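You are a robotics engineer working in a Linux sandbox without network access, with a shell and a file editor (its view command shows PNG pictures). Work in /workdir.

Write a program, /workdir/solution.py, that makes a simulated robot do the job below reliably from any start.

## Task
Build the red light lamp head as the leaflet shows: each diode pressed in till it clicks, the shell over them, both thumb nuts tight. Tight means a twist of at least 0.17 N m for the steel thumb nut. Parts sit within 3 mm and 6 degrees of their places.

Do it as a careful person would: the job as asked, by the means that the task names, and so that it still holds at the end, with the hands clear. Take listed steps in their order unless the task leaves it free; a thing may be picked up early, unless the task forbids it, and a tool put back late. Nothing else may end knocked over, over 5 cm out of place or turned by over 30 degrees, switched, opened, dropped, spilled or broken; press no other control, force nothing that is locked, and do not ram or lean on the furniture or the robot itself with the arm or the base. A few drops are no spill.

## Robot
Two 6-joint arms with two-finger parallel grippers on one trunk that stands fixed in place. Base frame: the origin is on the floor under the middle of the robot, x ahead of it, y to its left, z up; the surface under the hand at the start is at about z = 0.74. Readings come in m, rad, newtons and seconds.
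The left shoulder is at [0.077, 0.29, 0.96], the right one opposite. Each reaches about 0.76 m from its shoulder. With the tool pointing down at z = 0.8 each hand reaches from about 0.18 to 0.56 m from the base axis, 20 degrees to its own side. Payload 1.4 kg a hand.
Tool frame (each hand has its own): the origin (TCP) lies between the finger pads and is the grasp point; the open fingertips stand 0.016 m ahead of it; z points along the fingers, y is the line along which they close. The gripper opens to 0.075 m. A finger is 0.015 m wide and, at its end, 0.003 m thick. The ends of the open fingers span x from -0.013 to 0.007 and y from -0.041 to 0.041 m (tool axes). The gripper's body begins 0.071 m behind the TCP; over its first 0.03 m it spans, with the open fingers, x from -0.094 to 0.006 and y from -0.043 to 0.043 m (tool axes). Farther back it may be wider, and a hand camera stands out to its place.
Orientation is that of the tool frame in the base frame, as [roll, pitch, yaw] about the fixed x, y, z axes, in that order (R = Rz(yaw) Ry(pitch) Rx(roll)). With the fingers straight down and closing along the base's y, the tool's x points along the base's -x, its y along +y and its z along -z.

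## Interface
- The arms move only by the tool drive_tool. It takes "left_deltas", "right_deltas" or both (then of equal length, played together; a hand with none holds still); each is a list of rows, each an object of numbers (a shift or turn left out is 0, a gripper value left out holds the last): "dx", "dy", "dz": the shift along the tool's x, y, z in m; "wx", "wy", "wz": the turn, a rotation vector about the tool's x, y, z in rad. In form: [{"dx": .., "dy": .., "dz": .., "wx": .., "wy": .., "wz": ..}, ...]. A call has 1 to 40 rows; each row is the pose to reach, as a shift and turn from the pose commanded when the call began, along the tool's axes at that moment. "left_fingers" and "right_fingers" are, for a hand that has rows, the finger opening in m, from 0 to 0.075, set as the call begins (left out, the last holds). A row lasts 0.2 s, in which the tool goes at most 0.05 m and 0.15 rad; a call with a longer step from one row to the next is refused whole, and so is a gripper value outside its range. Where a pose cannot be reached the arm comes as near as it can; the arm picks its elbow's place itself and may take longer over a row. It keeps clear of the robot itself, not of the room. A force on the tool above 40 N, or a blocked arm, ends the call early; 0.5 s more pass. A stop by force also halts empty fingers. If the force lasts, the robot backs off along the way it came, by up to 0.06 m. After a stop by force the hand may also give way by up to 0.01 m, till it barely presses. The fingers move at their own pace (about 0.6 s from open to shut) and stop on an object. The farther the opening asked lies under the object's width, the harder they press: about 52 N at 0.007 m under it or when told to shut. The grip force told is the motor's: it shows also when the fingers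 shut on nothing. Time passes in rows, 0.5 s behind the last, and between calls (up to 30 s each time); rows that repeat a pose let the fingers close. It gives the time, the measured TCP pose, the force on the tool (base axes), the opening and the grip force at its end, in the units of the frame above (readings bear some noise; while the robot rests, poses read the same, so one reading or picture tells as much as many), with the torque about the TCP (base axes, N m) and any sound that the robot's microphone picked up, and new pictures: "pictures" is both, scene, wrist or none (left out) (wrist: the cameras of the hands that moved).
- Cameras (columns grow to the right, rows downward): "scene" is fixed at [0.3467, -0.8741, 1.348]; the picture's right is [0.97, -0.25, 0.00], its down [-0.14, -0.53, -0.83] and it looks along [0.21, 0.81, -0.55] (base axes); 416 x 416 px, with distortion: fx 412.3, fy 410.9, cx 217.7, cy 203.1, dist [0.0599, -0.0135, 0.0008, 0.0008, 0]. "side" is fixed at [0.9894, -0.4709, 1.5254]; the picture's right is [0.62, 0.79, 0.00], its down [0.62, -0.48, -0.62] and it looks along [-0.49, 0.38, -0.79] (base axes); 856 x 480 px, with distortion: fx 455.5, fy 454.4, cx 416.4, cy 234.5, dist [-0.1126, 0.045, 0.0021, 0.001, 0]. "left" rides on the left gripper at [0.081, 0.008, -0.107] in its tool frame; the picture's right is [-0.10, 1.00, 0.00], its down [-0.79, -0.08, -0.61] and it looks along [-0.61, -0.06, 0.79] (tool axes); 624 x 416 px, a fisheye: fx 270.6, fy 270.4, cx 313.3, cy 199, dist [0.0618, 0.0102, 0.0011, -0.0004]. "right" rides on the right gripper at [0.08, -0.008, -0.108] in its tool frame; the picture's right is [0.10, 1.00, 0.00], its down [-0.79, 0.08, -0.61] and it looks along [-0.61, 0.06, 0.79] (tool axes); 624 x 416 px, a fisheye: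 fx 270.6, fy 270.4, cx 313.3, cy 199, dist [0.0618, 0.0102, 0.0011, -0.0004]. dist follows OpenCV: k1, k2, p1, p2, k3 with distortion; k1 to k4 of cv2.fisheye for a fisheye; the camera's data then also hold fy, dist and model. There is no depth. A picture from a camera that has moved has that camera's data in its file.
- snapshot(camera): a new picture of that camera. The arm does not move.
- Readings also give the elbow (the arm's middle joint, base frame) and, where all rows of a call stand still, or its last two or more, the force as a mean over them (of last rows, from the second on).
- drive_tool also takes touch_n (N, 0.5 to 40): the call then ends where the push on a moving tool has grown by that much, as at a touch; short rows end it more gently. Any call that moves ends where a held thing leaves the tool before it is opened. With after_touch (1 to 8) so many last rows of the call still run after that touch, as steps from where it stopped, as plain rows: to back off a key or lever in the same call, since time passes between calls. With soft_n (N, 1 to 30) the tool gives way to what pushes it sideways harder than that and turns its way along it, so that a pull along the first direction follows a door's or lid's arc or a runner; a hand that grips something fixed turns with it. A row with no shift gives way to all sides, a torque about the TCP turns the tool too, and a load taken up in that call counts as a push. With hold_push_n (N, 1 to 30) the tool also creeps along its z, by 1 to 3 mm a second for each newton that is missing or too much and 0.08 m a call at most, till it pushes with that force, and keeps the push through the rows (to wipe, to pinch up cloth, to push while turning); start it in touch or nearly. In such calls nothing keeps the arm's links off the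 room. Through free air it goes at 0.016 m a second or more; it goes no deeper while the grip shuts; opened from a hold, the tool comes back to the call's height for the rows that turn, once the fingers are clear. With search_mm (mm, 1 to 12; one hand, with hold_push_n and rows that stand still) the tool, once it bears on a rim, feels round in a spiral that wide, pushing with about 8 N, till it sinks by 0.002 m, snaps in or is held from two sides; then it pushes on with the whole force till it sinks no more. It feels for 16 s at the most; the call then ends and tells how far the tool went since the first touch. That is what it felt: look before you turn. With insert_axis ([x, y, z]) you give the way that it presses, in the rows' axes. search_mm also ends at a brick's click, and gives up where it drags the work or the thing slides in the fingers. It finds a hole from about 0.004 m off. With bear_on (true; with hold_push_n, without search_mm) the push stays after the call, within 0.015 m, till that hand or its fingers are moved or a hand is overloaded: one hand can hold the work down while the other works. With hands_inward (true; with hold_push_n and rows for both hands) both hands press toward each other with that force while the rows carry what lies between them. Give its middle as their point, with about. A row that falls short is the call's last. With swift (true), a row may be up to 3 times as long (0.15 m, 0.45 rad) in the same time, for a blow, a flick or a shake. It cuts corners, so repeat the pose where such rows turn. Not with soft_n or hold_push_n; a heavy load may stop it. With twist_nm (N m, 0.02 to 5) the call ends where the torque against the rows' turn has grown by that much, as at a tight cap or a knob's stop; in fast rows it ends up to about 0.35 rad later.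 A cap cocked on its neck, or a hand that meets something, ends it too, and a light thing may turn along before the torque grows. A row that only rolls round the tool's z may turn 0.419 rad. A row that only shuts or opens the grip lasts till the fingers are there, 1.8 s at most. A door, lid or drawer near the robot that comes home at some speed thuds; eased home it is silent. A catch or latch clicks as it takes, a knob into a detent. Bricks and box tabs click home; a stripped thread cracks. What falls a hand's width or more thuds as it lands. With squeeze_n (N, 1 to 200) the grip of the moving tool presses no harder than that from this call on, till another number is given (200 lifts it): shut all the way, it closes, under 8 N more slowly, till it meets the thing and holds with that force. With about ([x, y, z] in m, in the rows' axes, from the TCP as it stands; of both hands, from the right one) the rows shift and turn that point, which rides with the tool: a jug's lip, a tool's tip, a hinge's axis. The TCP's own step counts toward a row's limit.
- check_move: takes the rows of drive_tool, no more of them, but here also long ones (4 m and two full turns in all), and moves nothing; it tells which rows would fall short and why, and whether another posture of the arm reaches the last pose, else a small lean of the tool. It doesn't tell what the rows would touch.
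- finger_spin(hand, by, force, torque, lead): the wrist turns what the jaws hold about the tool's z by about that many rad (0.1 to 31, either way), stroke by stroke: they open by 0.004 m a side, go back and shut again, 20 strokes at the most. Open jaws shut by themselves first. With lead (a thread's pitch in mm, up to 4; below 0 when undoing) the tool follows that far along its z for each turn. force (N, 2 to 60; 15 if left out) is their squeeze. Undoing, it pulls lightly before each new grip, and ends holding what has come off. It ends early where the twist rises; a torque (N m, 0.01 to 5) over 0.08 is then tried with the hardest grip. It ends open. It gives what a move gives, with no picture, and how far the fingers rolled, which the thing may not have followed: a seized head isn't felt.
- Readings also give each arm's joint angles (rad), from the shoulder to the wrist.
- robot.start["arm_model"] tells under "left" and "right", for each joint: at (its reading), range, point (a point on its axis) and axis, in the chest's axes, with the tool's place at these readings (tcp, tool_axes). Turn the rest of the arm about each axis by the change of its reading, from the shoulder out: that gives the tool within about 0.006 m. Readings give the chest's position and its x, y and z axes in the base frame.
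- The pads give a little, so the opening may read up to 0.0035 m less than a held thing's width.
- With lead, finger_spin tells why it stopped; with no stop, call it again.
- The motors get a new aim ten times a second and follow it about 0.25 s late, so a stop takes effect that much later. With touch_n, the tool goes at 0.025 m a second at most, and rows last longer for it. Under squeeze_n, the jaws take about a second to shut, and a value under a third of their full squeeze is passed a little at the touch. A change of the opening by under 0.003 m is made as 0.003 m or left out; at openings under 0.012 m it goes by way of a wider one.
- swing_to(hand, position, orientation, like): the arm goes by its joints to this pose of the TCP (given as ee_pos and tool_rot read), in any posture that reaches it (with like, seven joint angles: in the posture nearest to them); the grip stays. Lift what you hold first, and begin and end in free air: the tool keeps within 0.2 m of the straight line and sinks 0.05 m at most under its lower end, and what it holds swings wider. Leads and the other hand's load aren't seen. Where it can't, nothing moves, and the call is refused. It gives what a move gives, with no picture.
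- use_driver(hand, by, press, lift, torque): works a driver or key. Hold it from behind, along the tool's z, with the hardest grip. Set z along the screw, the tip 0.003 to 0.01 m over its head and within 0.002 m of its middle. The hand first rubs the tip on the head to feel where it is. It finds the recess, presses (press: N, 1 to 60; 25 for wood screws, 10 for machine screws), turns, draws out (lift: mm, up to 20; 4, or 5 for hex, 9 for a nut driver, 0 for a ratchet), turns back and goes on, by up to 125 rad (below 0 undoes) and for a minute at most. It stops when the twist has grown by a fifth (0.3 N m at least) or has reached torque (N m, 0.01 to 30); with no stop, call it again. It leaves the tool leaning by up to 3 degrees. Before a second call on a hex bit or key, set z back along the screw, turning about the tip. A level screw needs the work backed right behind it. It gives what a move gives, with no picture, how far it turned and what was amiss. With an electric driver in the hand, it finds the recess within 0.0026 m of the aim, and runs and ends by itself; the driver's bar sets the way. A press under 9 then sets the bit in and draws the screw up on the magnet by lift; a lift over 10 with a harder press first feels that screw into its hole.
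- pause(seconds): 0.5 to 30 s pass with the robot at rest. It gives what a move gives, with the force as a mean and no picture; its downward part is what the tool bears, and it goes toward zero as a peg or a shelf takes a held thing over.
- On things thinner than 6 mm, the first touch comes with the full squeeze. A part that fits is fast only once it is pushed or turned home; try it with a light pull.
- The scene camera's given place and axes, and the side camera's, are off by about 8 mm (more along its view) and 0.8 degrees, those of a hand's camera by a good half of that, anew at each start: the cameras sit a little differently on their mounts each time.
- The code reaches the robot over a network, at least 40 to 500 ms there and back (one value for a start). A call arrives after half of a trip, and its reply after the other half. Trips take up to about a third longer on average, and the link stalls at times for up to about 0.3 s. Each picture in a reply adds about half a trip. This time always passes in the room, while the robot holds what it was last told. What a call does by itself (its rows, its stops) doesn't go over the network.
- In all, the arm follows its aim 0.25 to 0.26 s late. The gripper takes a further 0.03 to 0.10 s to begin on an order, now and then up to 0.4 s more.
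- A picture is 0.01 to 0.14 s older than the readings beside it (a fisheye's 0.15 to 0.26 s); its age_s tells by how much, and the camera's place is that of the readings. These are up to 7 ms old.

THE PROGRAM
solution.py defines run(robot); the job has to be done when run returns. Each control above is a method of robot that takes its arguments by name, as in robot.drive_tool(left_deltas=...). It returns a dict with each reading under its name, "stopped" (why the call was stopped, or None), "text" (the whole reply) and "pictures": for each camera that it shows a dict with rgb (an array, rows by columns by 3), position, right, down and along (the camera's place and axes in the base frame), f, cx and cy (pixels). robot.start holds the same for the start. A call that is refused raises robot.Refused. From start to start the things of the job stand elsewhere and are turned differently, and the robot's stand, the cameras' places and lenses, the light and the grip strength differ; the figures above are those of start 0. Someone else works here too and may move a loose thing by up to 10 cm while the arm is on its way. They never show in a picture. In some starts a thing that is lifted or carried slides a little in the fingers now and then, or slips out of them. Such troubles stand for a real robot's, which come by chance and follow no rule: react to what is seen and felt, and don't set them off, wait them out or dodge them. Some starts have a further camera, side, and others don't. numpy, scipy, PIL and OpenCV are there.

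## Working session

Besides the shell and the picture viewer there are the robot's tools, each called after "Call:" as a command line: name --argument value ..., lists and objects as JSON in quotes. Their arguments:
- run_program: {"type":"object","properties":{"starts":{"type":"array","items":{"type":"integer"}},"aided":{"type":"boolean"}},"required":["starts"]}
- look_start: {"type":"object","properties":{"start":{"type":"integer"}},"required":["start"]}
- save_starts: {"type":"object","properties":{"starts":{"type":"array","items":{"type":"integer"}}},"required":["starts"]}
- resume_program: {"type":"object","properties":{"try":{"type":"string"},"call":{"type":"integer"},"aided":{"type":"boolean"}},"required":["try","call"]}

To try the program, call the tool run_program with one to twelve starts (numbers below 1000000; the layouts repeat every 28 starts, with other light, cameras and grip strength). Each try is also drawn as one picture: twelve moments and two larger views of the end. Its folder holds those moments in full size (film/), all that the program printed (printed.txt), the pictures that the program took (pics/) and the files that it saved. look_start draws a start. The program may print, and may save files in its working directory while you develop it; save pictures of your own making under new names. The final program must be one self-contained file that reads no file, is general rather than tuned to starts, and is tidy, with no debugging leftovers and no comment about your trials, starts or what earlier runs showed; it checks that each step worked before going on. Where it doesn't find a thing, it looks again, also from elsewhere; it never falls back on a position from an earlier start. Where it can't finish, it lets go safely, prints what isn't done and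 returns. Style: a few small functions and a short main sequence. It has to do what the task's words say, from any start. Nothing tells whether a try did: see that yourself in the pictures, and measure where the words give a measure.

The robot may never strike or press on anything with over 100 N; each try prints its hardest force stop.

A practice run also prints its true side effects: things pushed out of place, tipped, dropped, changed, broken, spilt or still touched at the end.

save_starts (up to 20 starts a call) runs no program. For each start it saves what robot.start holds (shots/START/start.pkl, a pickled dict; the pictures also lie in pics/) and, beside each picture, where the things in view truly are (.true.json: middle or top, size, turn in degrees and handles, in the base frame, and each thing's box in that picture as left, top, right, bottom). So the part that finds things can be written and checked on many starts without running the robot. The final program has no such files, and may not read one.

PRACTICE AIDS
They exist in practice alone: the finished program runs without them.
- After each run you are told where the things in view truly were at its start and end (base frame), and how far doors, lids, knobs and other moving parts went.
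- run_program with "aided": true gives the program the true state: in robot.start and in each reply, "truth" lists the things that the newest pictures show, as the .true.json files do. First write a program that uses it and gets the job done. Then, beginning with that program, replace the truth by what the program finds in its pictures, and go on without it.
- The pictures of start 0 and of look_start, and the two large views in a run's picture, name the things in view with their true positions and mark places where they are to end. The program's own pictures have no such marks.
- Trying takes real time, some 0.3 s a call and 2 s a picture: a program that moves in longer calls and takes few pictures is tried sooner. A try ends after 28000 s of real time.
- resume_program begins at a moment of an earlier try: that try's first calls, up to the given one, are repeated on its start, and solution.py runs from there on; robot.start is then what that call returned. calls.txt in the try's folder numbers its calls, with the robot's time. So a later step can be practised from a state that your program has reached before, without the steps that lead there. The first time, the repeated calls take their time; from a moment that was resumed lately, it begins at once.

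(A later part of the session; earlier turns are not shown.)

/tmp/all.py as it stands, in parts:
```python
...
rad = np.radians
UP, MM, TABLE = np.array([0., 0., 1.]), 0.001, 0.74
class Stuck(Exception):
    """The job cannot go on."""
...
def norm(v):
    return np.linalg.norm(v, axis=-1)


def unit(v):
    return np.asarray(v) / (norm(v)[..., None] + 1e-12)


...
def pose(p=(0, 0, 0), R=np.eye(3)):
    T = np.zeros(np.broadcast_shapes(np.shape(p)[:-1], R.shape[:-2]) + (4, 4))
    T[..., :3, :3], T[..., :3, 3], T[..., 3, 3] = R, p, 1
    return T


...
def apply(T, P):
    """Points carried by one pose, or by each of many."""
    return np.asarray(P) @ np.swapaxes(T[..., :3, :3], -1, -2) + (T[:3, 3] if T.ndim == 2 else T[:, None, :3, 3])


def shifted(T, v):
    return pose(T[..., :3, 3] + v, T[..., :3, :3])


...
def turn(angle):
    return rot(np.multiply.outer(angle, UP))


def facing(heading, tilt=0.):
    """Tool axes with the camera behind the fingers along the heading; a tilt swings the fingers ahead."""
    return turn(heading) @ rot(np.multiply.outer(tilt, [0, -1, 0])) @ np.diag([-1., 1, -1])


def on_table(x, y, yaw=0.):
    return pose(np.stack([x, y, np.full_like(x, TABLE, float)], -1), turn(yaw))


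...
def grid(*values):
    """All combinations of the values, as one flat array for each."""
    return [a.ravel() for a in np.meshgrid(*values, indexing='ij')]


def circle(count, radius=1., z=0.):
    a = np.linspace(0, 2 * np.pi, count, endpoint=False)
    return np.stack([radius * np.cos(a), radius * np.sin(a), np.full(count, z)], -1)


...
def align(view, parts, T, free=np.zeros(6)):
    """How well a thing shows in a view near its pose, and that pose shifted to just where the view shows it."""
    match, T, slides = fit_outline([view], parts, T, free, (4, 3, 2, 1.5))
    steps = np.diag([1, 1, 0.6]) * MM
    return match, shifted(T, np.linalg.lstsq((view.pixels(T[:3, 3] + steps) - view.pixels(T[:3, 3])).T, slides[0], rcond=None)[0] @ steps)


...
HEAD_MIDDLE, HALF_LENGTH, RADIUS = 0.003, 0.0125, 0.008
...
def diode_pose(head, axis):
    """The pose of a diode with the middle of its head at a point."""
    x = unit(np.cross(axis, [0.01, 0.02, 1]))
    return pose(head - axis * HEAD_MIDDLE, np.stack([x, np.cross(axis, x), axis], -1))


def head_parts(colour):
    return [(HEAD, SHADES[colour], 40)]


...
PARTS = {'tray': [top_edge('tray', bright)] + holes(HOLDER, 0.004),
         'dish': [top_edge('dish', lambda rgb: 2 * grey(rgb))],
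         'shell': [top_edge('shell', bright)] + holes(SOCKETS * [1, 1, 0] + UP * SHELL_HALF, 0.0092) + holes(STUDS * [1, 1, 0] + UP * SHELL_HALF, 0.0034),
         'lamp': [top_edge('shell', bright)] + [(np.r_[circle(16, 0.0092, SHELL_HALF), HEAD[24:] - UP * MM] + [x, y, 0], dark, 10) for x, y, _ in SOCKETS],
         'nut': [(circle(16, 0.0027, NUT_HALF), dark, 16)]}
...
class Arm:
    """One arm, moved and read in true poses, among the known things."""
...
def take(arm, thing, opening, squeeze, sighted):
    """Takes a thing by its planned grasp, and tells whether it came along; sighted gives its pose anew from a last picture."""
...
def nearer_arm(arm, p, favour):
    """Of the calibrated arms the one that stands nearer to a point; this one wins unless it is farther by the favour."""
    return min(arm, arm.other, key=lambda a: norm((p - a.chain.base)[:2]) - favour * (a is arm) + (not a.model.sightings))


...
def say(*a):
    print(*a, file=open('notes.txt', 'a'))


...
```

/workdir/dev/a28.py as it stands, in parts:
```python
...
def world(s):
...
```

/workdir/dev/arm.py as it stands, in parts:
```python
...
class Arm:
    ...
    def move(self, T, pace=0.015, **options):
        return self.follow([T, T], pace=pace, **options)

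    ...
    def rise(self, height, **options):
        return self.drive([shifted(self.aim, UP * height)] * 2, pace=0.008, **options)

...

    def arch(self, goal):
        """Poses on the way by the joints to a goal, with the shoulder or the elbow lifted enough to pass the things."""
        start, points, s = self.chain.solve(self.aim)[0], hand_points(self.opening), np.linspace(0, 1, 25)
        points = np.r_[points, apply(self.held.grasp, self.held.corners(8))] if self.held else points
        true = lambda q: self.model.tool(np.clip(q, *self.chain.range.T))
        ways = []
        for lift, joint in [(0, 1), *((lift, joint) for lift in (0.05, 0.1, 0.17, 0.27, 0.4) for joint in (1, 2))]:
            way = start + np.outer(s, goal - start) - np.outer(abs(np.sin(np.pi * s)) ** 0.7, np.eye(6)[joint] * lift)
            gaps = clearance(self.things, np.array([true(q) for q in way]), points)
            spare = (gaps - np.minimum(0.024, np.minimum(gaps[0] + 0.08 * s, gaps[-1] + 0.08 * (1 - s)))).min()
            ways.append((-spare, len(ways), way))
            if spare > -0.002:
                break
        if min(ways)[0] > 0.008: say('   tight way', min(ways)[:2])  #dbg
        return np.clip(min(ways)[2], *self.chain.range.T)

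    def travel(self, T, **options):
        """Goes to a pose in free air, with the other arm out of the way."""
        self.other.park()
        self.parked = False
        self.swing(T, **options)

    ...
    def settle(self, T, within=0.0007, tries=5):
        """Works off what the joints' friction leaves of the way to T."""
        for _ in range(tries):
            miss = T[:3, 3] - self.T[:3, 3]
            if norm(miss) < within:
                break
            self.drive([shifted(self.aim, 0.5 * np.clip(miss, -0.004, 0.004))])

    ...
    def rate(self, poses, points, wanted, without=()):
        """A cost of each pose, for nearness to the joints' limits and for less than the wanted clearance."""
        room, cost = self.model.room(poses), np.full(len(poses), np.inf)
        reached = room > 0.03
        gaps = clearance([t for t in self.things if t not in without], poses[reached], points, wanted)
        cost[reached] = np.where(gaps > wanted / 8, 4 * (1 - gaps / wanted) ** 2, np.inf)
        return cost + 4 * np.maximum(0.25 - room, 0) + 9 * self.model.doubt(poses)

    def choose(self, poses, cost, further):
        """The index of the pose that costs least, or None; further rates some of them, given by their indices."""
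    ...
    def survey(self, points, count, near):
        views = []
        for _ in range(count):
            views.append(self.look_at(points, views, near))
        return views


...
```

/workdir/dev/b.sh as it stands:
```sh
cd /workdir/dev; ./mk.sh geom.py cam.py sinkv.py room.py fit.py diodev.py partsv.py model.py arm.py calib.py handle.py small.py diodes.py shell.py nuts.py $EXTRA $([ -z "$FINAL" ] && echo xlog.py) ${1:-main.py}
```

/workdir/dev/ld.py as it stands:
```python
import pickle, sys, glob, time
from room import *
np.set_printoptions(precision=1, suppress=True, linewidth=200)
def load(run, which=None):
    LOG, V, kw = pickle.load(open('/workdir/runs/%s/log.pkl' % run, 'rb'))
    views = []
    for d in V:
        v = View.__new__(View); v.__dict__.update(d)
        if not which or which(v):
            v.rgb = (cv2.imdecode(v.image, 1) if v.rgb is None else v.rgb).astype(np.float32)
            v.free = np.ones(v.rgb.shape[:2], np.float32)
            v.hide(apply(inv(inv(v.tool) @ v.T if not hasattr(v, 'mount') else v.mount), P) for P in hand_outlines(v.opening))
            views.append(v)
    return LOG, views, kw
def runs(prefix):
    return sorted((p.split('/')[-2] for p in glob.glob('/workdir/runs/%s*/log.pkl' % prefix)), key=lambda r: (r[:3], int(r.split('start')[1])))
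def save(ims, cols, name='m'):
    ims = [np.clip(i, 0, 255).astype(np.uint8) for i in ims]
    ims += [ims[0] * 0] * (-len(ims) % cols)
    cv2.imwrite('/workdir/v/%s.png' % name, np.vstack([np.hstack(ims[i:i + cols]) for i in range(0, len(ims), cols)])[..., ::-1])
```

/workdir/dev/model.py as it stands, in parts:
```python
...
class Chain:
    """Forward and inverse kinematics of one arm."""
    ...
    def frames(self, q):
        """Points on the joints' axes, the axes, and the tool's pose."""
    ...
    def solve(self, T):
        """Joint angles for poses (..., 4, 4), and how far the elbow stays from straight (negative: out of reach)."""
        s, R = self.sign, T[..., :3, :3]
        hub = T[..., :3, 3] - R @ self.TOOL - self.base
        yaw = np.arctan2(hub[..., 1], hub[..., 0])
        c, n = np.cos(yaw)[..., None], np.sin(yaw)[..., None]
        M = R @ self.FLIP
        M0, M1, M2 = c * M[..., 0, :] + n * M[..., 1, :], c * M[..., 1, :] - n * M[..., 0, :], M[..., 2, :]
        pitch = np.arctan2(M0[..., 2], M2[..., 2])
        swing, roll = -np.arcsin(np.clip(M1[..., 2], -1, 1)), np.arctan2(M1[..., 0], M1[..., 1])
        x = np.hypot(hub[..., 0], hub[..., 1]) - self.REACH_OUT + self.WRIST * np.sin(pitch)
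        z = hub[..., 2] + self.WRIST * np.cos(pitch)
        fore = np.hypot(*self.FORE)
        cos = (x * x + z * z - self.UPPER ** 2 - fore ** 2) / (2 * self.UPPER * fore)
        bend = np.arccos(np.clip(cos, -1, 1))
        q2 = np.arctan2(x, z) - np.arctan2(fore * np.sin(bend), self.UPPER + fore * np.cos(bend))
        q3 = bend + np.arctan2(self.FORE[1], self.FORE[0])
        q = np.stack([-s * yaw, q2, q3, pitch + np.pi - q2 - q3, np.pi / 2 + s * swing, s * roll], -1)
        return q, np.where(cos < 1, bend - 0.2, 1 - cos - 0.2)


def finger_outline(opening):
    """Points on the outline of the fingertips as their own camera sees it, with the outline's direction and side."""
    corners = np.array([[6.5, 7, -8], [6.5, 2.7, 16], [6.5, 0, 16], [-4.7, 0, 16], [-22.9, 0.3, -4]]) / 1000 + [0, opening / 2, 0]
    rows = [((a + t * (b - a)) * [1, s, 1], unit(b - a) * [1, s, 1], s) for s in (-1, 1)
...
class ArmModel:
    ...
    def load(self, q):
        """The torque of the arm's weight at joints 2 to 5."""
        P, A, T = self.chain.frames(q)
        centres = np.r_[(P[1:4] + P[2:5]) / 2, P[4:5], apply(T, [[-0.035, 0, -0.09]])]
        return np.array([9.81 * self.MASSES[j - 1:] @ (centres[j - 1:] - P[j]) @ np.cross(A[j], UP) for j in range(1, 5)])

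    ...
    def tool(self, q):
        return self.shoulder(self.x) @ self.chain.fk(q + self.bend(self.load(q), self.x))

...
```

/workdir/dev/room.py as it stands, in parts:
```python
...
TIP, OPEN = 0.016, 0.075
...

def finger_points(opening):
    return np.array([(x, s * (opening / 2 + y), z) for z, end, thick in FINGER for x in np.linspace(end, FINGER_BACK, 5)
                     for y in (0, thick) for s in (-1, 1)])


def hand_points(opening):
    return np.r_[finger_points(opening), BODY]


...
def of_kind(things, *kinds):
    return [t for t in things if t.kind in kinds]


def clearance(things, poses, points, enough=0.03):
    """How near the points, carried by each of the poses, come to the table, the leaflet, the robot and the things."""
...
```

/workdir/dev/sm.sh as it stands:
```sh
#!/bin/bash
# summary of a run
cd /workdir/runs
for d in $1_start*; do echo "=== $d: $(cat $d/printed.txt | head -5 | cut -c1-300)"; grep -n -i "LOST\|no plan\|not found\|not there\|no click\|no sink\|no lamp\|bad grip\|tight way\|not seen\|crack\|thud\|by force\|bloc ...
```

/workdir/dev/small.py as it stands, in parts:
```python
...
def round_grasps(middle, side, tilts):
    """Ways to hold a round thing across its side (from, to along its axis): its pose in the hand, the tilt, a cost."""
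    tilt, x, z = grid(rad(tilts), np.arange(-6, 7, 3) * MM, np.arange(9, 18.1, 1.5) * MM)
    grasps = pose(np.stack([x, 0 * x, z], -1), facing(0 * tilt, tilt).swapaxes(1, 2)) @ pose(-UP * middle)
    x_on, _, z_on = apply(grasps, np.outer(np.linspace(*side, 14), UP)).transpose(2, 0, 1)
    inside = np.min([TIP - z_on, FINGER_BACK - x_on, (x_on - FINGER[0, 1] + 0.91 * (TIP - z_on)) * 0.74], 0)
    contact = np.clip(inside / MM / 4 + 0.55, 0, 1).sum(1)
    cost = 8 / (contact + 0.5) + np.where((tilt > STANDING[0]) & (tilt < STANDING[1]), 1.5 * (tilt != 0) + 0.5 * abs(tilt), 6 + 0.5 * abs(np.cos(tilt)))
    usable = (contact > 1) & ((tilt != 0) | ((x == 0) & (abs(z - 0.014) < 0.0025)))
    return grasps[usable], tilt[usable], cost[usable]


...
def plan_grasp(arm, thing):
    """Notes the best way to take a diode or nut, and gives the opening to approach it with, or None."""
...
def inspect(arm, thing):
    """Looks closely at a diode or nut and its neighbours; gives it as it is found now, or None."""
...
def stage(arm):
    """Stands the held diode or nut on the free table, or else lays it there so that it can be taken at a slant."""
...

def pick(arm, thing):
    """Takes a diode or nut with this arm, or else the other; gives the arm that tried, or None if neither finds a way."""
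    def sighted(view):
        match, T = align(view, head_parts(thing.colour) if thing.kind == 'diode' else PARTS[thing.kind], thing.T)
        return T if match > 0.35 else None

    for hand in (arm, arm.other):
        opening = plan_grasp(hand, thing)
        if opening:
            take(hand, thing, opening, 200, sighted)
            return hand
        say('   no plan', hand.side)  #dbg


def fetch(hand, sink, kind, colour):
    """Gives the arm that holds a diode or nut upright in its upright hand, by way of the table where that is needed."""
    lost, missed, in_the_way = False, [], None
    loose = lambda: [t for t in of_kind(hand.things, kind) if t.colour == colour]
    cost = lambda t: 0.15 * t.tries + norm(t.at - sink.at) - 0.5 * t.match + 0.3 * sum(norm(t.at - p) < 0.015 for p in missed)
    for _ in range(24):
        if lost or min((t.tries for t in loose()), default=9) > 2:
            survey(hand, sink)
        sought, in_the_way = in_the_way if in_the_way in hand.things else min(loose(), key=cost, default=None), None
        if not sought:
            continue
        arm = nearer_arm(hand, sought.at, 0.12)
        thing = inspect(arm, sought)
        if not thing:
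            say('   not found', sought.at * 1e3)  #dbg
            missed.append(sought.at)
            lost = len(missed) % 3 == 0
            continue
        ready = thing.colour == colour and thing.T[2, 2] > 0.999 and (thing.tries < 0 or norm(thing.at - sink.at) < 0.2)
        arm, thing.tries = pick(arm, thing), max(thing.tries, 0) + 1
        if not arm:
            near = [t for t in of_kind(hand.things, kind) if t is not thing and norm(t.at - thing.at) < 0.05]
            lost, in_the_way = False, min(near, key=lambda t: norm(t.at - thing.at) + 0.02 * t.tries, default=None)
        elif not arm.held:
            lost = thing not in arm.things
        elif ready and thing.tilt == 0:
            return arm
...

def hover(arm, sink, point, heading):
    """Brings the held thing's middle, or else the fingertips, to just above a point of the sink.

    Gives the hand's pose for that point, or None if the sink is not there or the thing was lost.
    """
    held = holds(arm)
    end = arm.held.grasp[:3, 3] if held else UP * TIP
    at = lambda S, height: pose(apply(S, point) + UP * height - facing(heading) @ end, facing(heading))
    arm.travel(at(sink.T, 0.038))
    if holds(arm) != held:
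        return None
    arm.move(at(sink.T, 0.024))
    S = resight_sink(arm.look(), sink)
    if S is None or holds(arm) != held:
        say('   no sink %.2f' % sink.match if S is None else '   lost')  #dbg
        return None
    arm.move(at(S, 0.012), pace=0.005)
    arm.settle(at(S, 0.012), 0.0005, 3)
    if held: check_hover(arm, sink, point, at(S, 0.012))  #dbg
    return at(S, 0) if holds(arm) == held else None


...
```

```bash
cd /workdir/dev; python3 - <<'E'
s=open('small.py').read()
a=s.index('def pick(');b=s.index('def hover(')
s=s[:a]+'''def pick(arm, thing):
    """Takes a diode or nut with this arm, or with the other if this one finds no way; gives the arm that holds it, or None."""
    def sighted(view):
        match, T = align(view, head_parts(thing.colour) if thing.kind == 'diode' else PARTS[thing.kind], thing.T)
        return T if match > 0.35 else None

    for hand in (arm, arm.other):
        opening = plan_grasp(hand, thing)
        if opening:
            return hand if take(hand, thing, opening, 200, sighted) else None
        say('   no plan', hand.side)  #dbg


def nudge(arm, thing):
    """If a diode lies with one end in a corner, slides it out along its axis with the shut fingertips; tells whether it did."""
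    ways, others = np.outer([1, -1], unit(thing.T[:3, 2] * [1, 1, 0])), [t for t in arm.things if t is not thing]
    ahead = [clearance(others, pose(thing.at)[None], np.outer(np.arange(13, 33, 2) * MM, way))[0] for way in ways]
    if thing.kind != 'diode' or abs(thing.T[2, 2]) > 0.25 or not min(ahead) < 0.003 < max(ahead):
        return False
    way, points, (heading, tilt) = ways[np.argmax(ahead)], hand_points(0), grid(rad(np.arange(0, 360, 15)), rad([0, 15, 30, 45]))
    R = facing(heading, tilt)
    tips = np.c_[R[:, :2, 2] * TIP, apply(pose(R=R), points)[..., 2].min(1)]
    first, last = (pose(thing.at + UP * 0.004 + way * along - tips, R) for along in (-0.021, 0.011))
    k = arm.choose(first, tilt + abs(R[:, :, 0] @ way), lambda k: arm.rate(first[k], points, 0.003) + arm.rate(last[k], points, 0.003, [thing]))
    if k is None:
        return False
    arm.travel(shifted(first[k], UP * 0.02), fingers=0)
    arm.move(first[k], pace=0.004, touch_n=5)
    arm.settle(first[k], tries=3)
    arm.move(last[k], pace=0.004, touch_n=8)
    say('   nudged', way, (arm.T - last[k])[:3, 3] * 1e3, 'tilt %.0f' % np.degrees(tilt[k]), arm.force)  #dbg
    arm.rise(0.03)
    thing.T, thing.tries = shifted(thing.T, way * 0.02), 0
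    return True


def fetch(hand, sink, kind, colour):
    """Gives the arm that holds a diode or nut upright in its upright hand, by way of the table where that is needed."""
    lost, missed, in_the_way = False, [], None
    loose = lambda: [t for t in of_kind(hand.things, kind) if t.colour == colour]
    cost = lambda t: 0.15 * t.tries + norm(t.at - sink.at) - 0.5 * t.match + 0.3 * sum(norm(t.at - p) < 0.015 for p in missed)
    for _ in range(30):
        if lost or min((t.tries for t in loose()), default=9) > 2:
            survey(hand, sink)
        sought, in_the_way = in_the_way if in_the_way in hand.things else min(loose(), key=cost, default=None), None
        if not sought:
            continue
        arm = nearer_arm(hand, sought.at, 0.12)
        thing = inspect(arm, sought)
        if not thing:
            say('   not found', sought.at * 1e3)  #dbg
            missed.append(sought.at)
            lost = len(missed) % 3 == 0
            continue
        ready = thing.colour == colour and thing.T[2, 2] > 0.999 and (thing.tries < 0 or norm(thing.at - sink.at) < 0.2)
        holder, thing.tries = pick(arm, thing), max(thing.tries, 0) + 1
        if holder and ready and thing.tilt == 0:
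            return holder
        lost = not stage(holder) if holder else thing not in arm.things
        if not (holder or lost or nudge(arm, thing)) and thing.tries > 1:
            near = [t for t in of_kind(arm.things, kind) if t is not thing and norm(t.at - thing.at) < 0.05]
            in_the_way = min(near, key=lambda t: norm(t.at - thing.at) + 0.02 * t.tries, default=None)
    raise Stuck('no %s %s could be taken' % (colour, kind))


'''+s[b:]
s=s.replace("usable = (contact > 1) &","usable = (contact > 2.5) &")
open('small.py','w').write(s)

s=open('room.py').read()
s=s.replace('''

def finger_points(''','''# The wrist's motor, from the wrist's hub along its axis.
HOUSING = np.concatenate([circle(10, 0.04, along) for along in (0.06, 0.085, 0.11)])[:, ::-1]


def finger_points(''',1)
open('room.py','w').write(s)

s=open('model.py').read()
s=s.replace('''        return q, np.where(cos < 1, bend - 0.2, 1 - cos - 0.2)
''','''        return q, np.where(cos < 1, bend - 0.2, 1 - cos - 0.2)

    def hub(self, T):
        """The poses of the wrist's hub, with x along its motor, for poses of the tool."""
        return T @ pose(-self.TOOL, turn(np.pi + self.sign * self.solve(T)[0][..., 5]))
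''')
open('model.py','w').write(s)

s=open('arm.py').read()
s=s.replace('''            gaps = clearance(self.things, np.array([true(q) for q in way]), points)
''','''            gaps = self.gaps(np.array([true(q) for q in way]), points)
''')
s=s.replace('''        gaps = clearance([t for t in self.things if t not in without], poses[reached], points, wanted)
''','''        gaps = self.gaps(poses[reached], points, wanted, without)
''')
s=s.replace('''    def arch(self, goal):''','''    def gaps(self, poses, points, enough=0.03, without=()):
        """The clearance of points of the hand, and of the wrist's motor, at each of the poses."""
        things = [t for t in self.things if t not in without]
        return np.minimum(clearance(things, poses, points, enough), clearance(things, self.chain.hub(poses), HOUSING, enough))

    def arch(self, goal):''')
open('arm.py','w').write(s)
E
cat > a35.py <<'E'
from ld import *
from model import *
st=pickle.load(open('/workdir/shots/0/start.pkl','rb'))
ch={s:Chain(st,s) for s in ('left','right')}
for s,c in ch.items():
    q=rad([59,55,94,64,115,-36]); P,A,T=c.frames(q); H=c.hub(T[None])[0]; print(H[:3,3]*1e3,P[4]*1e3,H[:3,0]*100,A[4]*c.sign*100)
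res=[]
for run in runs('034')+runs('035'):
    LOG,V,kw=pickle.load(open('/workdir/runs/%s/log.pkl'%run,'rb'))
    for s,c in ch.items():
        L=[l for l in LOG if l['side']==s]; T=np.array([l['T'] for l in L]); g=clearance([],c.hub(T),HOUSING)
        res+=[(a*1e3,run,l['clock'],l['tag'],s,l['T'][:3,3]*1e3,c.hub(l['T'])[:3,3]*1e3) for a,l in zip(g,L)]
seen=set()
for r in sorted(res,key=lambda r:r[0]):
    k=(r[1],int(r[2]/20))
    if k not in seen and len(seen)<14: seen.add(k); print('%.1f'%r[0],*r[1:])
E
python3 a35.py; (python3 a28.py $(seq 0 13) > /tmp/p1.txt & python3 a28.py $(seq 14 27) > /tmp/p2.txt; wait); cat /tmp/p1.txt /tmp/p2.txt | sed 's/ [dn][0-9][0-9]*\b / /g; s/ [dn][0-9][0-9]*\b / /g; s/ [dn][0-9]*$//'
```

```text
[252.3 -20.1 870.4] [252.3 -20.1 870.4] [ 43.2 -71.9 -54.5] [ 43.2 -71.9 -54.5]
[252.3  20.3 870.4] [252.3  20.3 870.4] [ 43.2  71.9 -54.5] [ 43.2  71.9 -54.5]
23.0 035_start47 192.7 recal left [248.  -76.5 906.7] [ 146.6 -102.2 1043.1]
26.2 034_start5 452.5 d3 left [310.8 120.  757.6] [447.9 120.2 861.3]
26.5 035_start31 570.9 d1 left [294.3 101.5 790.3] [210.4 -11.  889.6]
28.6 034_start5 893.4 d2 left [331.7 106.5 759.3] [453.7 177.2 857.7]
28.7 035_start28 600.8 d7 left [291.5  82.8 761.8] [427.4 118.9 860.7]
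28.7 035_start28 599.2 d7 left [291.6  82.8 761.8] [427.5 118.9 860.8]
29.0 034_start5 809.7 d1 right [ 329.2 -204.9  759.9] [ 449.1 -273.8  862.1]
29.1 035_start28 719.5 d1 left [290.9 103.  763. ] [426.5 139.9 862. ]
29.4 034_start14 970.1 d1 left [287.7 144.5 762.1] [409.7 215.2 860.5]
30.0 034_start4 0.0  left [262.8 453.7 963.6] [ 309.5  453.8 1129. ]
30.0 034_start4 20.7 cal left [347.1 -32.9 866.1] [ 310.8   54.  1010. ]
30.0 034_start4 41.5 cal left [220.4 428.8 949.1] [ 263.8  429.6 1115.5]
30.0 034_start4 164.8 recal left [426.3  -7.6 874.7] [ 470.7   82.5 1014.2]
30.0 034_start4 186.0 survey left [460.4 163.4 842.4] [515.3 266.3 968.7]
0 sink r 71 shell 72 d60 d88(l [451. 103.] t90 c11.4) d69(l [571. 130.] t90 c9.0)
1 sink r 64 shell 62 d!54(l [569.  -2.] t28 c5.1) d!53(l [569. 103.] t35 c2.8) d67(l [526.  -4.] t90 c9.3)
2 sink r 67 shell 63 d128 d92(l [440.  97.] t90 c9.2) d65
3 sink r 68 shell 65 n!57(r [ 568. -282.] t0 c1.8) d64
4 sink r 66 shell 66 d68 d71(l [518.  -3.] t90 c9.7)
5 sink r 77 shell 73 d100 d89(l [449. -54.] t90 c9.4) NONE(l [338.   1. 748.] t90)
6 sink r 46 shell 72 d67(l [524. 130.] t90 c9.2) d82
7 sink r 71 shell 63 d!46(l [467. 240.] t90 c6.4) d112
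8 sink r 72 shell 63 d101 d81(l [447. 136.] t90 c9.2)
9 sink r 85 shell 65 d121 d70
10 sink r 71 shell 72 d65 d75
11 sink r 91 shell 66 d68 d114
12 sink r 94 shell 67 NONE(l [349.  35. 748.] t90) d102
13 sink r 66 shell 71 d!55(l [446. -54.] t45 c5.6) d79
14 sink r 59 shell 71 NONE(l [458.  96. 752.] t90) d88(l [490. 228.] t90 c10.2)
15 sink r 65 shell 63 d!50(l [498. 242.] t90 c5.2) d64
16 sink r 85 shell 64 d70 d100
17 sink r 69 shell 73 d128 d69
18 sink r 66 shell 64 d96 d!58(l [443. 181.] t90 c4.5) d143(l [373. 131.] t90 c10.0)
19 sink l 69 shell 69 d77(l [498. 137.] t90 c10.8) d64(l [532. 136.] t90 c11.2)
20 sink l 66 shell 67 d!53(l [637. 290.] t90 c8.9) d126
21 sink r 68 shell 73 d141 d68
22 sink r 79 shell 65 d59(l [532.  46.] t90 c10.3) d115
23 sink r 76 shell 67 d61 d75(l [590. 227.] t90 c11.3) d79
24 sink r 68 shell 64 d71 d82(l [488. 153.] t90 c9.3)
25 sink r 63 shell 63 d92 d!58(l [508.  -3.] t35 c4.0)
26 sink r 65 shell 65 n!55(r [ 572. -369.] t0 c2.5) n!57(r [ 567. -204.] t0 c2.5) d71(l [506.  46.] t90 c9.7) d66 d73(l [511. 153.] t90 c9.3)
27 sink r 75 shell 72 d83 NONE(l [358.  34. 748.] t90)
```

```bash
cd /workdir/dev; ./b.sh; python3 mock.py 2>&1 | tail -3; sed -i 's/\\|DONE shell/\\|leant\\|nudged\\|limit\\|left the tool\\|reach\\|DONE shell/' sm.sh; cat > /tmp/t.py <<'E'
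import sys; sys.path.insert(0,'/workdir/dev')
from a28 import *
import small
builtins.say=print
things=world(0); sink=things[0]; sink.T=on_table(.3,-.04,rad(60))
left,right=Arm(R,'left',things),Arm(R,'right',things); left.other,right.other=right,left
t=min(of_kind(things,'diode'),key=lambda t:norm(t.at-[.451,.103,.752])); 
np.set_printoptions(precision=1)
for ax in ([1,0,0],[-1,0,0]):
    ax=np.array(ax,float); t.T=diode_pose(np.array([.451,.103,.752])+ax*HEAD_MIDDLE,ax)
    for n in ('travel','move','settle','rise'): setattr(left,n,lambda T,n=n,**k:print(n,np.array(T)[:3,3]*1e3 if np.ndim(T) else T,np.array(T)[:3,:3].T.ravel() if np.ndim(T) else ''))
    left.force=0
    print(nudge(left,t))
E
python3 /tmp/t.py
```

```text
built 1897
time 1321.4999999999925 calls 563 cpu 20.890382528305054 pictures 136
travel [430. 103. 792.] [ 0.  1.  0.  1. -0.  0.  0.  0. -1.]
move [430. 103. 772.] [ 0.  1.  0.  1. -0.  0.  0.  0. -1.]
settle [430. 103. 772.] [ 0.  1.  0.  1. -0.  0.  0.  0. -1.]
move [462. 103. 772.] [ 0.  1.  0.  1. -0.  0.  0.  0. -1.]
   nudged [1. 0. 0.] [-150.8   15.3  191.8] tilt 0 0
rise 0.03 
True
travel [430. 103. 792.] [ 0.  1.  0.  1. -0.  0.  0.  0. -1.]
move [430. 103. 772.] [ 0.  1.  0.  1. -0.  0.  0.  0. -1.]
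settle [430. 103. 772.] [ 0.  1.  0.  1. -0.  0.  0.  0. -1.]
move [462. 103. 772.] [ 0.  1.  0.  1. -0.  0.  0.  0. -1.]
   nudged [ 1. -0. -0.] [-150.8   15.3  191.8] tilt 0 0
rise 0.03 
True
```

Call:
run_program --starts '[56,42,44,52,37,38,39,40,41,43]' --aided true

```text
start 56: the program ran to its end; ended at 3458 s after 1553 calls; force stops 0; side effects: none; picture: runs/036_start56/film.png
truly, at the start (base frame, m): lamp heat sink middle [0.477, -0.133, 0.767], turned 15.0 degrees; lamp shell middle [0.55, -0.342, 0.751], turned 0.0 degrees; red diode middle [0.416, 0.026, 0.748], turned -159.0 degrees; black diode middle [0.539, -0.003, 0.756], turned 38.0 degrees; black diode middle [0.451, 0.103, 0.752], turned -85.0 degrees; red diode middle [0.46, 0.14, 0.748], turned 74.0 degrees; red diode middle [0.571, 0.13, 0.748], turned -66.0 degrees; black diode middle [0.468, -0.004, 0.756], turned -147.0 degrees; black diode middle [0.614, 0.027, 0.759], turned -90.0 degrees; red diode middle [0.614, 0.073, 0.759], turned -90.0 degrees; steel thumb nut middle [0.587, -0.412, 0.751], turned 17.0 degrees; steel thumb nut middle [0.485, -0.262, 0.747], turned -152.0 degrees; diode tray middle [0.545, 0.05, 0.746], turned -90.0 degrees; shell tray middle [0.55, -0.37, 0.746], turned -90.0 degrees
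truly, at the end (base frame, m): lamp heat sink middle [0.308, -0.044, 0.767], turned 56.0 degrees; lamp shell middle [0.308, -0.044, 0.774], turned 56.0 degrees; red diode middle [0.292, -0.093, 0.773], turned 105.0 degrees; black diode middle [0.31, -0.065, 0.773], turned -23.0 degrees; black diode middle [0.347, -0.01, 0.773], turned 167.0 degrees; red diode middle [0.288, -0.05, 0.773], turned 142.0 degrees; red diode middle [0.329, -0.038, 0.773], turned -57.0 degrees; black diode middle [0.269, -0.078, 0.773], turned -40.0 degrees; black diode middle [0.306, -0.023, 0.773], turned 140.0 degrees; red diode middle [0.324, 0.005, 0.773], turned 79.0 degrees; steel thumb nut middle [0.265, -0.109, 0.788], turned -106.0 degrees; steel thumb nut middle [0.404, -0.204, 0.752], turned -90.0 degrees; shell tray middle [0.55, -0.37, 0.746], turned -90.0 degrees
Not done: no steel nut could be taken. Still to fit: 0 diodes, 0 shell, 1 nuts.

start 42: the program ran to its end; ended at 2136 s after 989 calls; force stops 0; side effects: none; picture: runs/036_start42/film.png
truly, at the start (base frame, m): lamp heat sink middle [0.547, -0.059, 0.767], turned 142.0 degrees; lamp shell middle [0.549, -0.235, 0.751], turned 3.0 degrees; red diode middle [0.458, 0.096, 0.752], turned 90.0 degrees; black diode middle [0.554, 0.226, 0.748], turned 27.0 degrees; black diode middle [0.482, 0.095, 0.755], turned 142.0 degrees; red diode middle [0.49, 0.228, 0.748], turned -40.0 degrees; red diode middle [0.522, 0.127, 0.759], turned -90.0 degrees; black diode middle [0.446, 0.134, 0.756], turned -142.0 degrees; black diode middle [0.614, 0.127, 0.759], turned -90.0 degrees; red diode middle [0.614, 0.173, 0.759], turned -90.0 degrees; steel thumb nut middle [0.423, -0.272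, 0.747], turned 146.0 degrees; steel thumb nut middle [0.489, -0.312, 0.751], turned -179.0 degrees; diode tray middle [0.545, 0.15, 0.746], turned -90.0 degrees; shell tray middle [0.55, -0.263, 0.746], turned -87.0 degrees
truly, at the end (base frame, m): lamp heat sink middle [0.303, -0.04, 0.767], turned -130.0 degrees; lamp shell middle [0.303, -0.041, 0.774], turned 49.0 degrees; red diode middle [0.325, 0.006, 0.773], turned 100.0 degrees; black diode middle [0.304, -0.019, 0.773], turned 166.0 degrees; black diode middle [0.346, -0.011, 0.773], turned 170.0 degrees; red diode middle [0.282, -0.044, 0.773], turned 163.0 degrees; red diode middle [0.281, -0.087, 0.773], turned -19.0 degrees; black diode middle [0.303, -0.061, 0.773], turned 121.0 degrees; black diode middle [0.261, -0.069, 0.773], turned -36.0 degrees; red diode middle [0.324, -0.036, 0.773], turned -107.0 degrees; steel thumb nut middle [0.253, -0.1, 0.788], turned 129.0 degrees; steel thumb nut middle [0.354, 0.019, 0.788], turned -108.0 degrees; shell tray middle [0.55, -0.263, 0.746], turned -87.0 degrees

start 44: the program ran to its end; ended at 1039 s after 536 calls; force stops 0; side effects: none; picture: runs/036_start44/film.png
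truly, at the start (base frame, m): lamp heat sink middle [0.455, -0.106, 0.767], turned -70.0 degrees; lamp shell middle [0.5, -0.292, 0.751], turned 0.0 degrees; red diode middle [0.379, 0.188, 0.748], turned 128.0 degrees; black diode middle [0.459, 0.047, 0.756], turned -5.0 degrees; black diode middle [0.496, 0.047, 0.755], turned -151.0 degrees; red diode middle [0.518, 0.077, 0.759], turned -90.0 degrees; red diode middle [0.406, 0.153, 0.752], turned -89.0 degrees; black diode middle [0.486, 0.184, 0.753], turned 100.0 degrees; black diode middle [0.564, 0.077, 0.759], turned -90.0 degrees; red diode middle [0.564, 0.123, 0.759], turned -90.0 degrees; steel thumb nut middle [0.593, -0.2, 0.747], turned -116.0 degrees; steel thumb nut middle [0.587, -0.362, 0.751], turned -42.0 degrees; diode tray middle [0.495, 0.1, 0.746], turned -90.0 degrees; shell tray middle [0.5, -0.32, 0.746], turned -90.0 degrees
truly, at the end (base frame, m): lamp heat sink middle [0.298, -0.04, 0.767], turned -110.0 degrees; lamp shell middle [0.5, -0.292, 0.751], turned 0.0 degrees; red diode middle [0.28, -0.051, 0.773], turned 125.0 degrees; black diode middle [0.327, 0.002, 0.773], turned -55.0 degrees; black diode middle [0.305, -0.06, 0.773], turned 150.0 degrees; red diode middle [0.316, -0.029, 0.773], turned -41.0 degrees; red diode middle [0.302, 0.011, 0.773], turned -53.0 degrees; black diode middle [0.316, 0.137, 0.753], turned 55.0 degrees; black diode middle [0.291, -0.02, 0.773], turned 154.0 degrees; red diode middle [0.294, -0.091, 0.773], turned -161.0 degrees; steel thumb nut middle [0.593, -0.2, 0.747], turned -116.0 degrees; steel thumb nut middle [0.587, -0.362, 0.751], turned -42.0 degrees; shell tray middle [0.5, -0.32, 0.746], turned -90.0 degrees
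Not done: the hand cannot reach a socket where the heat sink stands. Still to fit: 1 diodes, 1 shell, 2 nuts.

start 52: the program ran to its end; ended at 1888 s after 1002 calls; force stops 0; side effects: none; picture: runs/036_start52/film.png
truly, at the start (base frame, m): lamp heat sink middle [0.474, -0.106, 0.767], turned -131.0 degrees; lamp shell middle [0.5, -0.292, 0.751], turned 0.0 degrees; red diode middle [0.536, 0.186, 0.748], turned -13.0 degrees; black diode middle [0.435, 0.047, 0.756], turned -131.0 degrees; black diode middle [0.5, 0.047, 0.756], turned 58.0 degrees; red diode middle [0.406, 0.046, 0.752], turned -95.0 degrees; red diode middle [0.488, 0.153, 0.752], turned -90.0 degrees; black diode middle [0.448, 0.189, 0.748], turned -144.0 degrees; black diode middle [0.564, 0.077, 0.759], turned -90.0 degrees; red diode middle [0.564, 0.123, 0.759], turned -90.0 degrees; steel thumb nut middle [0.416, -0.36, 0.751], turned -92.0 degrees; steel thumb nut middle [0.567, -0.365, 0.751], turned 127.0 degrees; diode tray middle [0.495, 0.1, 0.746], turned -90.0 degrees; shell tray middle [0.5, -0.32, 0.746], turned -90.0 degrees
truly, at the end (base frame, m): lamp heat sink middle [0.303, -0.039, 0.767], turned -115.0 degrees; lamp shell middle [0.303, -0.039, 0.774], turned 64.0 degrees; red diode middle [0.322, -0.029, 0.773], turned 160.0 degrees; black diode middle [0.269, -0.078, 0.773], turned 7.0 degrees; black diode middle [0.308, -0.059, 0.773], turned -12.0 degrees; red diode middle [0.312, 0.012, 0.773], turned 121.0 degrees; red diode middle [0.284, -0.048, 0.773], turned 94.0 degrees; black diode middle [0.298, -0.018, 0.773], turned 106.0 degrees; black diode middle [0.336, 0.0, 0.773], turned 168.0 degrees; red diode middle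 [0.294, -0.089, 0.773], turned -151.0 degrees; steel thumb nut middle [0.269, -0.109, 0.788], turned -27.0 degrees; steel thumb nut middle [0.336, 0.032, 0.788], turned -94.0 degrees; shell tray middle [0.5, -0.32, 0.746], turned -90.0 degrees

start 37: the program ran to its end; ended at 2147 s after 1033 calls; force stops 0; side effects: none; picture: runs/036_start37/film.png
truly, at the start (base frame, m): lamp heat sink middle [0.422, -0.123, 0.767], turned -112.0 degrees; lamp shell middle [0.5, -0.292, 0.751], turned 0.0 degrees; red diode middle [0.539, 0.185, 0.748], turned 176.0 degrees; black diode middle [0.396, 0.119, 0.756], turned 70.0 degrees; black diode middle [0.472, 0.047, 0.756], turned -58.0 degrees; red diode middle [0.518, 0.077, 0.759], turned -90.0 degrees; red diode middle [0.437, 0.155, 0.756], turned 156.0 degrees; black diode middle [0.426, 0.045, 0.756], turned -81.0 degrees; black diode middle [0.564, 0.077, 0.759], turned -90.0 degrees; red diode middle [0.564, 0.123, 0.759], turned -90.0 degrees; steel thumb nut middle [0.407, -0.356, 0.751], turned -50.0 degrees; steel thumb nut middle [0.502, -0.374, 0.751], turned -116.0 degrees; diode tray middle [0.495, 0.1, 0.746], turned -90.0 degrees; shell tray middle [0.5, -0.32, 0.746], turned -90.0 degrees
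truly, at the end (base frame, m): lamp heat sink middle [0.307, -0.058, 0.767], turned -129.0 degrees; lamp shell middle [0.308, -0.057, 0.774], turned 50.0 degrees; red diode middle [0.328, -0.011, 0.773], turned 75.0 degrees; black diode middle [0.266, -0.087, 0.773], turned 58.0 degrees; black diode middle [0.307, -0.036, 0.773], turned -169.0 degrees; red diode middle [0.287, -0.105, 0.773], turned -32.0 degrees; red diode middle [0.287, -0.062, 0.773], turned 3.0 degrees; black diode middle [0.307, -0.079, 0.773], turned 164.0 degrees; black diode middle [0.349, -0.028, 0.773], turned -61.0 degrees; red diode middle [0.328, -0.053, 0.773], turned -2.0 degrees; steel thumb nut middle [0.258, -0.118, 0.788], turned -74.0 degrees; steel thumb nut middle [0.357, 0.003, 0.788], turned 87.0 degrees; shell tray middle [0.5, -0.32, 0.746], turned -90.0 degrees

start 38: the program ran to its end; ended at 1707 s after 866 calls; force stops 0; side effects: none; picture: runs/036_start38/film.png
truly, at the start (base frame, m): lamp heat sink middle [0.524, -0.13, 0.767], turned 4.0 degrees; lamp shell middle [0.55, -0.342, 0.751], turned 0.0 degrees; red diode middle [0.569, 0.073, 0.759], turned -81.0 degrees; black diode middle [0.476, 0.027, 0.759], turned -90.0 degrees; black diode middle [0.525, -0.005, 0.756], turned -77.0 degrees; red diode middle [0.568, 0.027, 0.759], turned -90.0 degrees; red diode middle [0.451, 0.132, 0.748], turned -177.0 degrees; black diode middle [0.556, 0.135, 0.748], turned 41.0 degrees; black diode middle [0.614, 0.027, 0.759], turned -90.0 degrees; red diode middle [0.614, 0.073, 0.759], turned -90.0 degrees; steel thumb nut middle [0.51, -0.416, 0.751], turned -90.0 degrees; steel thumb nut middle [0.46, -0.41, 0.751], turned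 -14.0 degrees; diode tray middle [0.545, 0.05, 0.746], turned -90.0 degrees; shell tray middle [0.55, -0.37, 0.746], turned -90.0 degrees
truly, at the end (base frame, m): lamp heat sink middle [0.306, -0.049, 0.767], turned 60.0 degrees; lamp shell middle [0.306, -0.05, 0.774], turned 60.0 degrees; red diode middle [0.326, -0.042, 0.773], turned 154.0 degrees; black diode middle [0.27, -0.086, 0.773], turned 102.0 degrees; black diode middle [0.31, -0.07, 0.773], turned -177.0 degrees; red diode middle [0.286, -0.057, 0.773], turned 85.0 degrees; red diode middle [0.293, -0.099, 0.773], turned 161.0 degrees; black diode middle [0.343, -0.013, 0.773], turned 154.0 degrees; black diode middle [0.303, -0.028, 0.773], turned 129.0 degrees; red diode middle [0.319, 0.0, 0.773], turned -52.0 degrees; steel thumb nut middle [0.345, 0.018, 0.788], turned -48.0 degrees; steel thumb nut middle [0.267, -0.117, 0.788], turned -173.0 degrees; shell tray middle [0.55, -0.37, 0.746], turned -90.0 degrees

start 39: the program ran to its end; ended at 1642 s after 920 calls; force stops 0; side effects: none; picture: runs/036_start39/film.png
truly, at the start (base frame, m): lamp heat sink middle [0.421, -0.107, 0.767], turned -49.0 degrees; lamp shell middle [0.497, -0.299, 0.751], turned 1.0 degrees; red diode middle [0.545, 0.153, 0.756], turned -121.0 degrees; black diode middle [0.427, 0.045, 0.756], turned -40.0 degrees; black diode middle [0.505, 0.176, 0.748], turned 177.0 degrees; red diode middle [0.396, 0.118, 0.757], turned -170.0 degrees; red diode middle [0.405, 0.198, 0.748], turned 39.0 degrees; black diode middle [0.396, 0.083, 0.757], turned -175.0 degrees; black diode middle [0.564, 0.077, 0.759], turned -90.0 degrees; red diode middle [0.564, 0.123, 0.759],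 turned -90.0 degrees; steel thumb nut middle [0.458, -0.373, 0.751], turned -89.0 degrees; steel thumb nut middle [0.538, -0.372, 0.751], turned -89.0 degrees; diode tray middle [0.495, 0.1, 0.746], turned -90.0 degrees; shell tray middle [0.498, -0.327, 0.746], turned -89.0 degrees
truly, at the end (base frame, m): lamp heat sink middle [0.291, -0.026, 0.767], turned -123.0 degrees; lamp shell middle [0.291, -0.026, 0.774], turned 58.0 degrees; red diode middle [0.276, -0.075, 0.773], turned -136.0 degrees; black diode middle [0.329, 0.008, 0.773], turned -159.0 degrees; black diode middle [0.253, -0.061, 0.773], turned 150.0 degrees; red diode middle [0.307, 0.023, 0.773], turned -101.0 degrees; red diode middle [0.312, -0.02, 0.773], turned 23.0 degrees; black diode middle [0.289, -0.005, 0.773], turned 97.0 degrees; black diode middle [0.294, -0.047, 0.773], turned 20.0 degrees; red diode middle [0.271, -0.033, 0.773], turned 96.0 degrees; steel thumb nut middle [0.333, 0.039, 0.788], turned -30.0 degrees; steel thumb nut middle [0.249, -0.092, 0.788], turned 23.0 degrees; shell tray middle [0.498, -0.327, 0.746], turned -89.0 degrees

start 40: the program ran to its end; ended at 1690 s after 938 calls; force stops 0; side effects: none; picture: runs/036_start40/film.png
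truly, at the start (base frame, m): lamp heat sink middle [0.461, -0.187, 0.767], turned -84.0 degrees; lamp shell middle [0.503, -0.416, 0.751], turned -12.0 degrees; red diode middle [0.396, -0.011, 0.757], turned -90.0 degrees; black diode middle [0.349, 0.035, 0.748], turned 136.0 degrees; black diode middle [0.423, 0.091, 0.748], turned 121.0 degrees; red diode middle [0.526, -0.053, 0.757], turned 17.0 degrees; red diode middle [0.494, 0.079, 0.748], turned 161.0 degrees; black diode middle [0.553, 0.088, 0.748], turned -63.0 degrees; black diode middle [0.564, -0.023, 0.759], turned -90.0 degrees; red diode middle [0.564, 0.023, 0.759], turned -90.0 degrees; steel thumb nut middle [0.414, -0.468, 0.751], turned 27.0 degrees; steel thumb nut middle [0.59, -0.3, 0.747], turned -116.0 degrees; diode tray middle [0.495, 0.0, 0.746], turned -90.0 degrees; shell tray middle [0.498, -0.443, 0.746], turned -102.0 degrees; leaflet middle [0.745, -0.096, 0.873], turned -84.0 degrees
truly, at the end (base frame, m): lamp heat sink middle [0.29, 0.0, 0.767], turned -119.0 degrees; lamp shell middle [0.29, 0.0, 0.774], turned 61.0 degrees; red diode middle [0.302, 0.05, 0.773], turned -64.0 degrees; black diode middle [0.326, 0.036, 0.773], turned -63.0 degrees; black diode middle [0.294, -0.021, 0.773], turned 147.0 degrees; red diode middle [0.27, -0.008, 0.773], turned 40.0 degrees; red diode middle [0.278, -0.05, 0.773], turned 146.0 degrees; black diode middle [0.254, -0.037, 0.773], turned 141.0 degrees; black diode middle [0.286, 0.021, 0.773], turned -37.0 degrees; red diode middle [0.31, 0.008, 0.773], turned -171.0 degrees; steel thumb nut middle [0.252, -0.068, 0.788], turned 111.0 degrees; steel thumb nut middle [0.328, 0.068, 0.788], turned 119.0 degrees; shell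 tray middle [0.498, -0.443, 0.746], turned -102.0 degrees

start 41: the program ran to its end; ended at 1737 s after 932 calls; force stops 0; side effects: none; picture: runs/036_start41/film.png
truly, at the start (base frame, m): lamp heat sink middle [0.485, -0.193, 0.767], turned -150.0 degrees; lamp shell middle [0.544, -0.392, 0.751], turned 5.0 degrees; red diode middle [0.445, 0.077, 0.748], turned -155.0 degrees; black diode middle [0.446, -0.054, 0.755], turned 81.0 degrees; black diode middle [0.522, 0.023, 0.759], turned -90.0 degrees; red diode middle [0.571, 0.084, 0.748], turned 137.0 degrees; red diode middle [0.446, 0.011, 0.756], turned 154.0 degrees; black diode middle [0.511, 0.081, 0.748], turned 66.0 degrees; black diode middle [0.614, -0.023, 0.759], turned -90.0 degrees; red diode middle [0.614, 0.023, 0.759], turned -90.0 degrees; steel thumb nut middle [0.478, -0.326, 0.747], turned -138.0 degrees; steel thumb nut middle [0.609, -0.465, 0.751], turned 120.0 degrees; shell tray middle [0.547, -0.42, 0.746], turned -84.0 degrees; diode tray middle [0.545, 0.0, 0.746], turned -90.0 degrees
truly, at the end (base frame, m): lamp heat sink middle [0.304, -0.034, 0.767], turned -121.0 degrees; lamp shell middle [0.304, -0.034, 0.774], turned 59.0 degrees; red diode middle [0.284, -0.042, 0.773], turned 135.0 degrees; black diode middle [0.3, -0.013, 0.773], turned 168.0 degrees; black diode middle [0.267, -0.07, 0.773], turned -40.0 degrees; red diode middle [0.317, 0.015, 0.773], turned 83.0 degrees; red diode middle [0.29, -0.084, 0.773], turned 66.0 degrees; black diode middle [0.34, 0.001, 0.773], turned 146.0 degrees; black diode middle [0.307, -0.056, 0.773], turned 7.0 degrees; red diode middle [0.324, -0.027, 0.773], turned 126.0 degrees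; steel thumb nut middle [0.264, -0.102, 0.788], turned -123.0 degrees; steel thumb nut middle [0.343, 0.033, 0.788], turned -10.0 degrees; shell tray middle [0.547, -0.42, 0.746], turned -84.0 degrees

start 43: the program ran to its end; ended at 1982 s after 1063 calls; force stops 0; side effects: none; picture: runs/036_start43/film.png
truly, at the start (base frame, m): lamp heat sink middle [0.492, -0.032, 0.767], turned -34.0 degrees; lamp shell middle [0.5, -0.242, 0.751], turned 0.0 degrees; red diode middle [0.432, 0.225, 0.748], turned -167.0 degrees; black diode middle [0.498, 0.242, 0.748], turned 29.0 degrees; black diode middle [0.359, 0.17, 0.748], turned -80.0 degrees; red diode middle [0.389, 0.242, 0.748], turned -37.0 degrees; red diode middle [0.536, 0.189, 0.756], turned -39.0 degrees; black diode middle [0.531, 0.082, 0.755], turned -3.0 degrees; black diode middle [0.574, 0.115, 0.759], turned -88.0 degrees; red diode middle [0.572, 0.161, 0.759], turned -88.0 degrees; steel thumb nut middle [0.427, -0.308, 0.751], turned 108.0 degrees; steel thumb nut middle [0.474, -0.302, 0.751], turned 92.0 degrees; diode tray middle [0.504, 0.136, 0.746], turned -88.0 degrees; shell tray middle [0.5, -0.27, 0.746], turned -90.0 degrees
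truly, at the end (base frame, m): lamp heat sink middle [0.322, -0.068, 0.767], turned 37.0 degrees; lamp shell middle [0.322, -0.069, 0.774], turned 37.0 degrees; red diode middle [0.343, -0.069, 0.773], turned -135.0 degrees; black diode middle [0.327, -0.047, 0.773], turned 131.0 degrees; black diode middle [0.274, -0.087, 0.773], turned -139.0 degrees; red diode middle [0.29, -0.108, 0.773], turned -153.0 degrees; red diode middle [0.3, -0.067, 0.773], turned -92.0 degrees; black diode middle [0.369, -0.049, 0.773], turned -146.0 degrees; black diode middle [0.317, -0.088, 0.773], turned -30.0 degrees; red diode middle [0.353, -0.027, 0.773], turned -117.0 degrees; steel thumb nut middle [0.259, -0.115, 0.788], turned -65.0 degrees; steel thumb nut middle [0.384, -0.021, 0.788], turned 178.0 degrees; shell tray middle [0.5, -0.27, 0.746], turned -90.0 degrees; diode tray middle [0.505, 0.136, 0.746], turned -88.0 degrees
```

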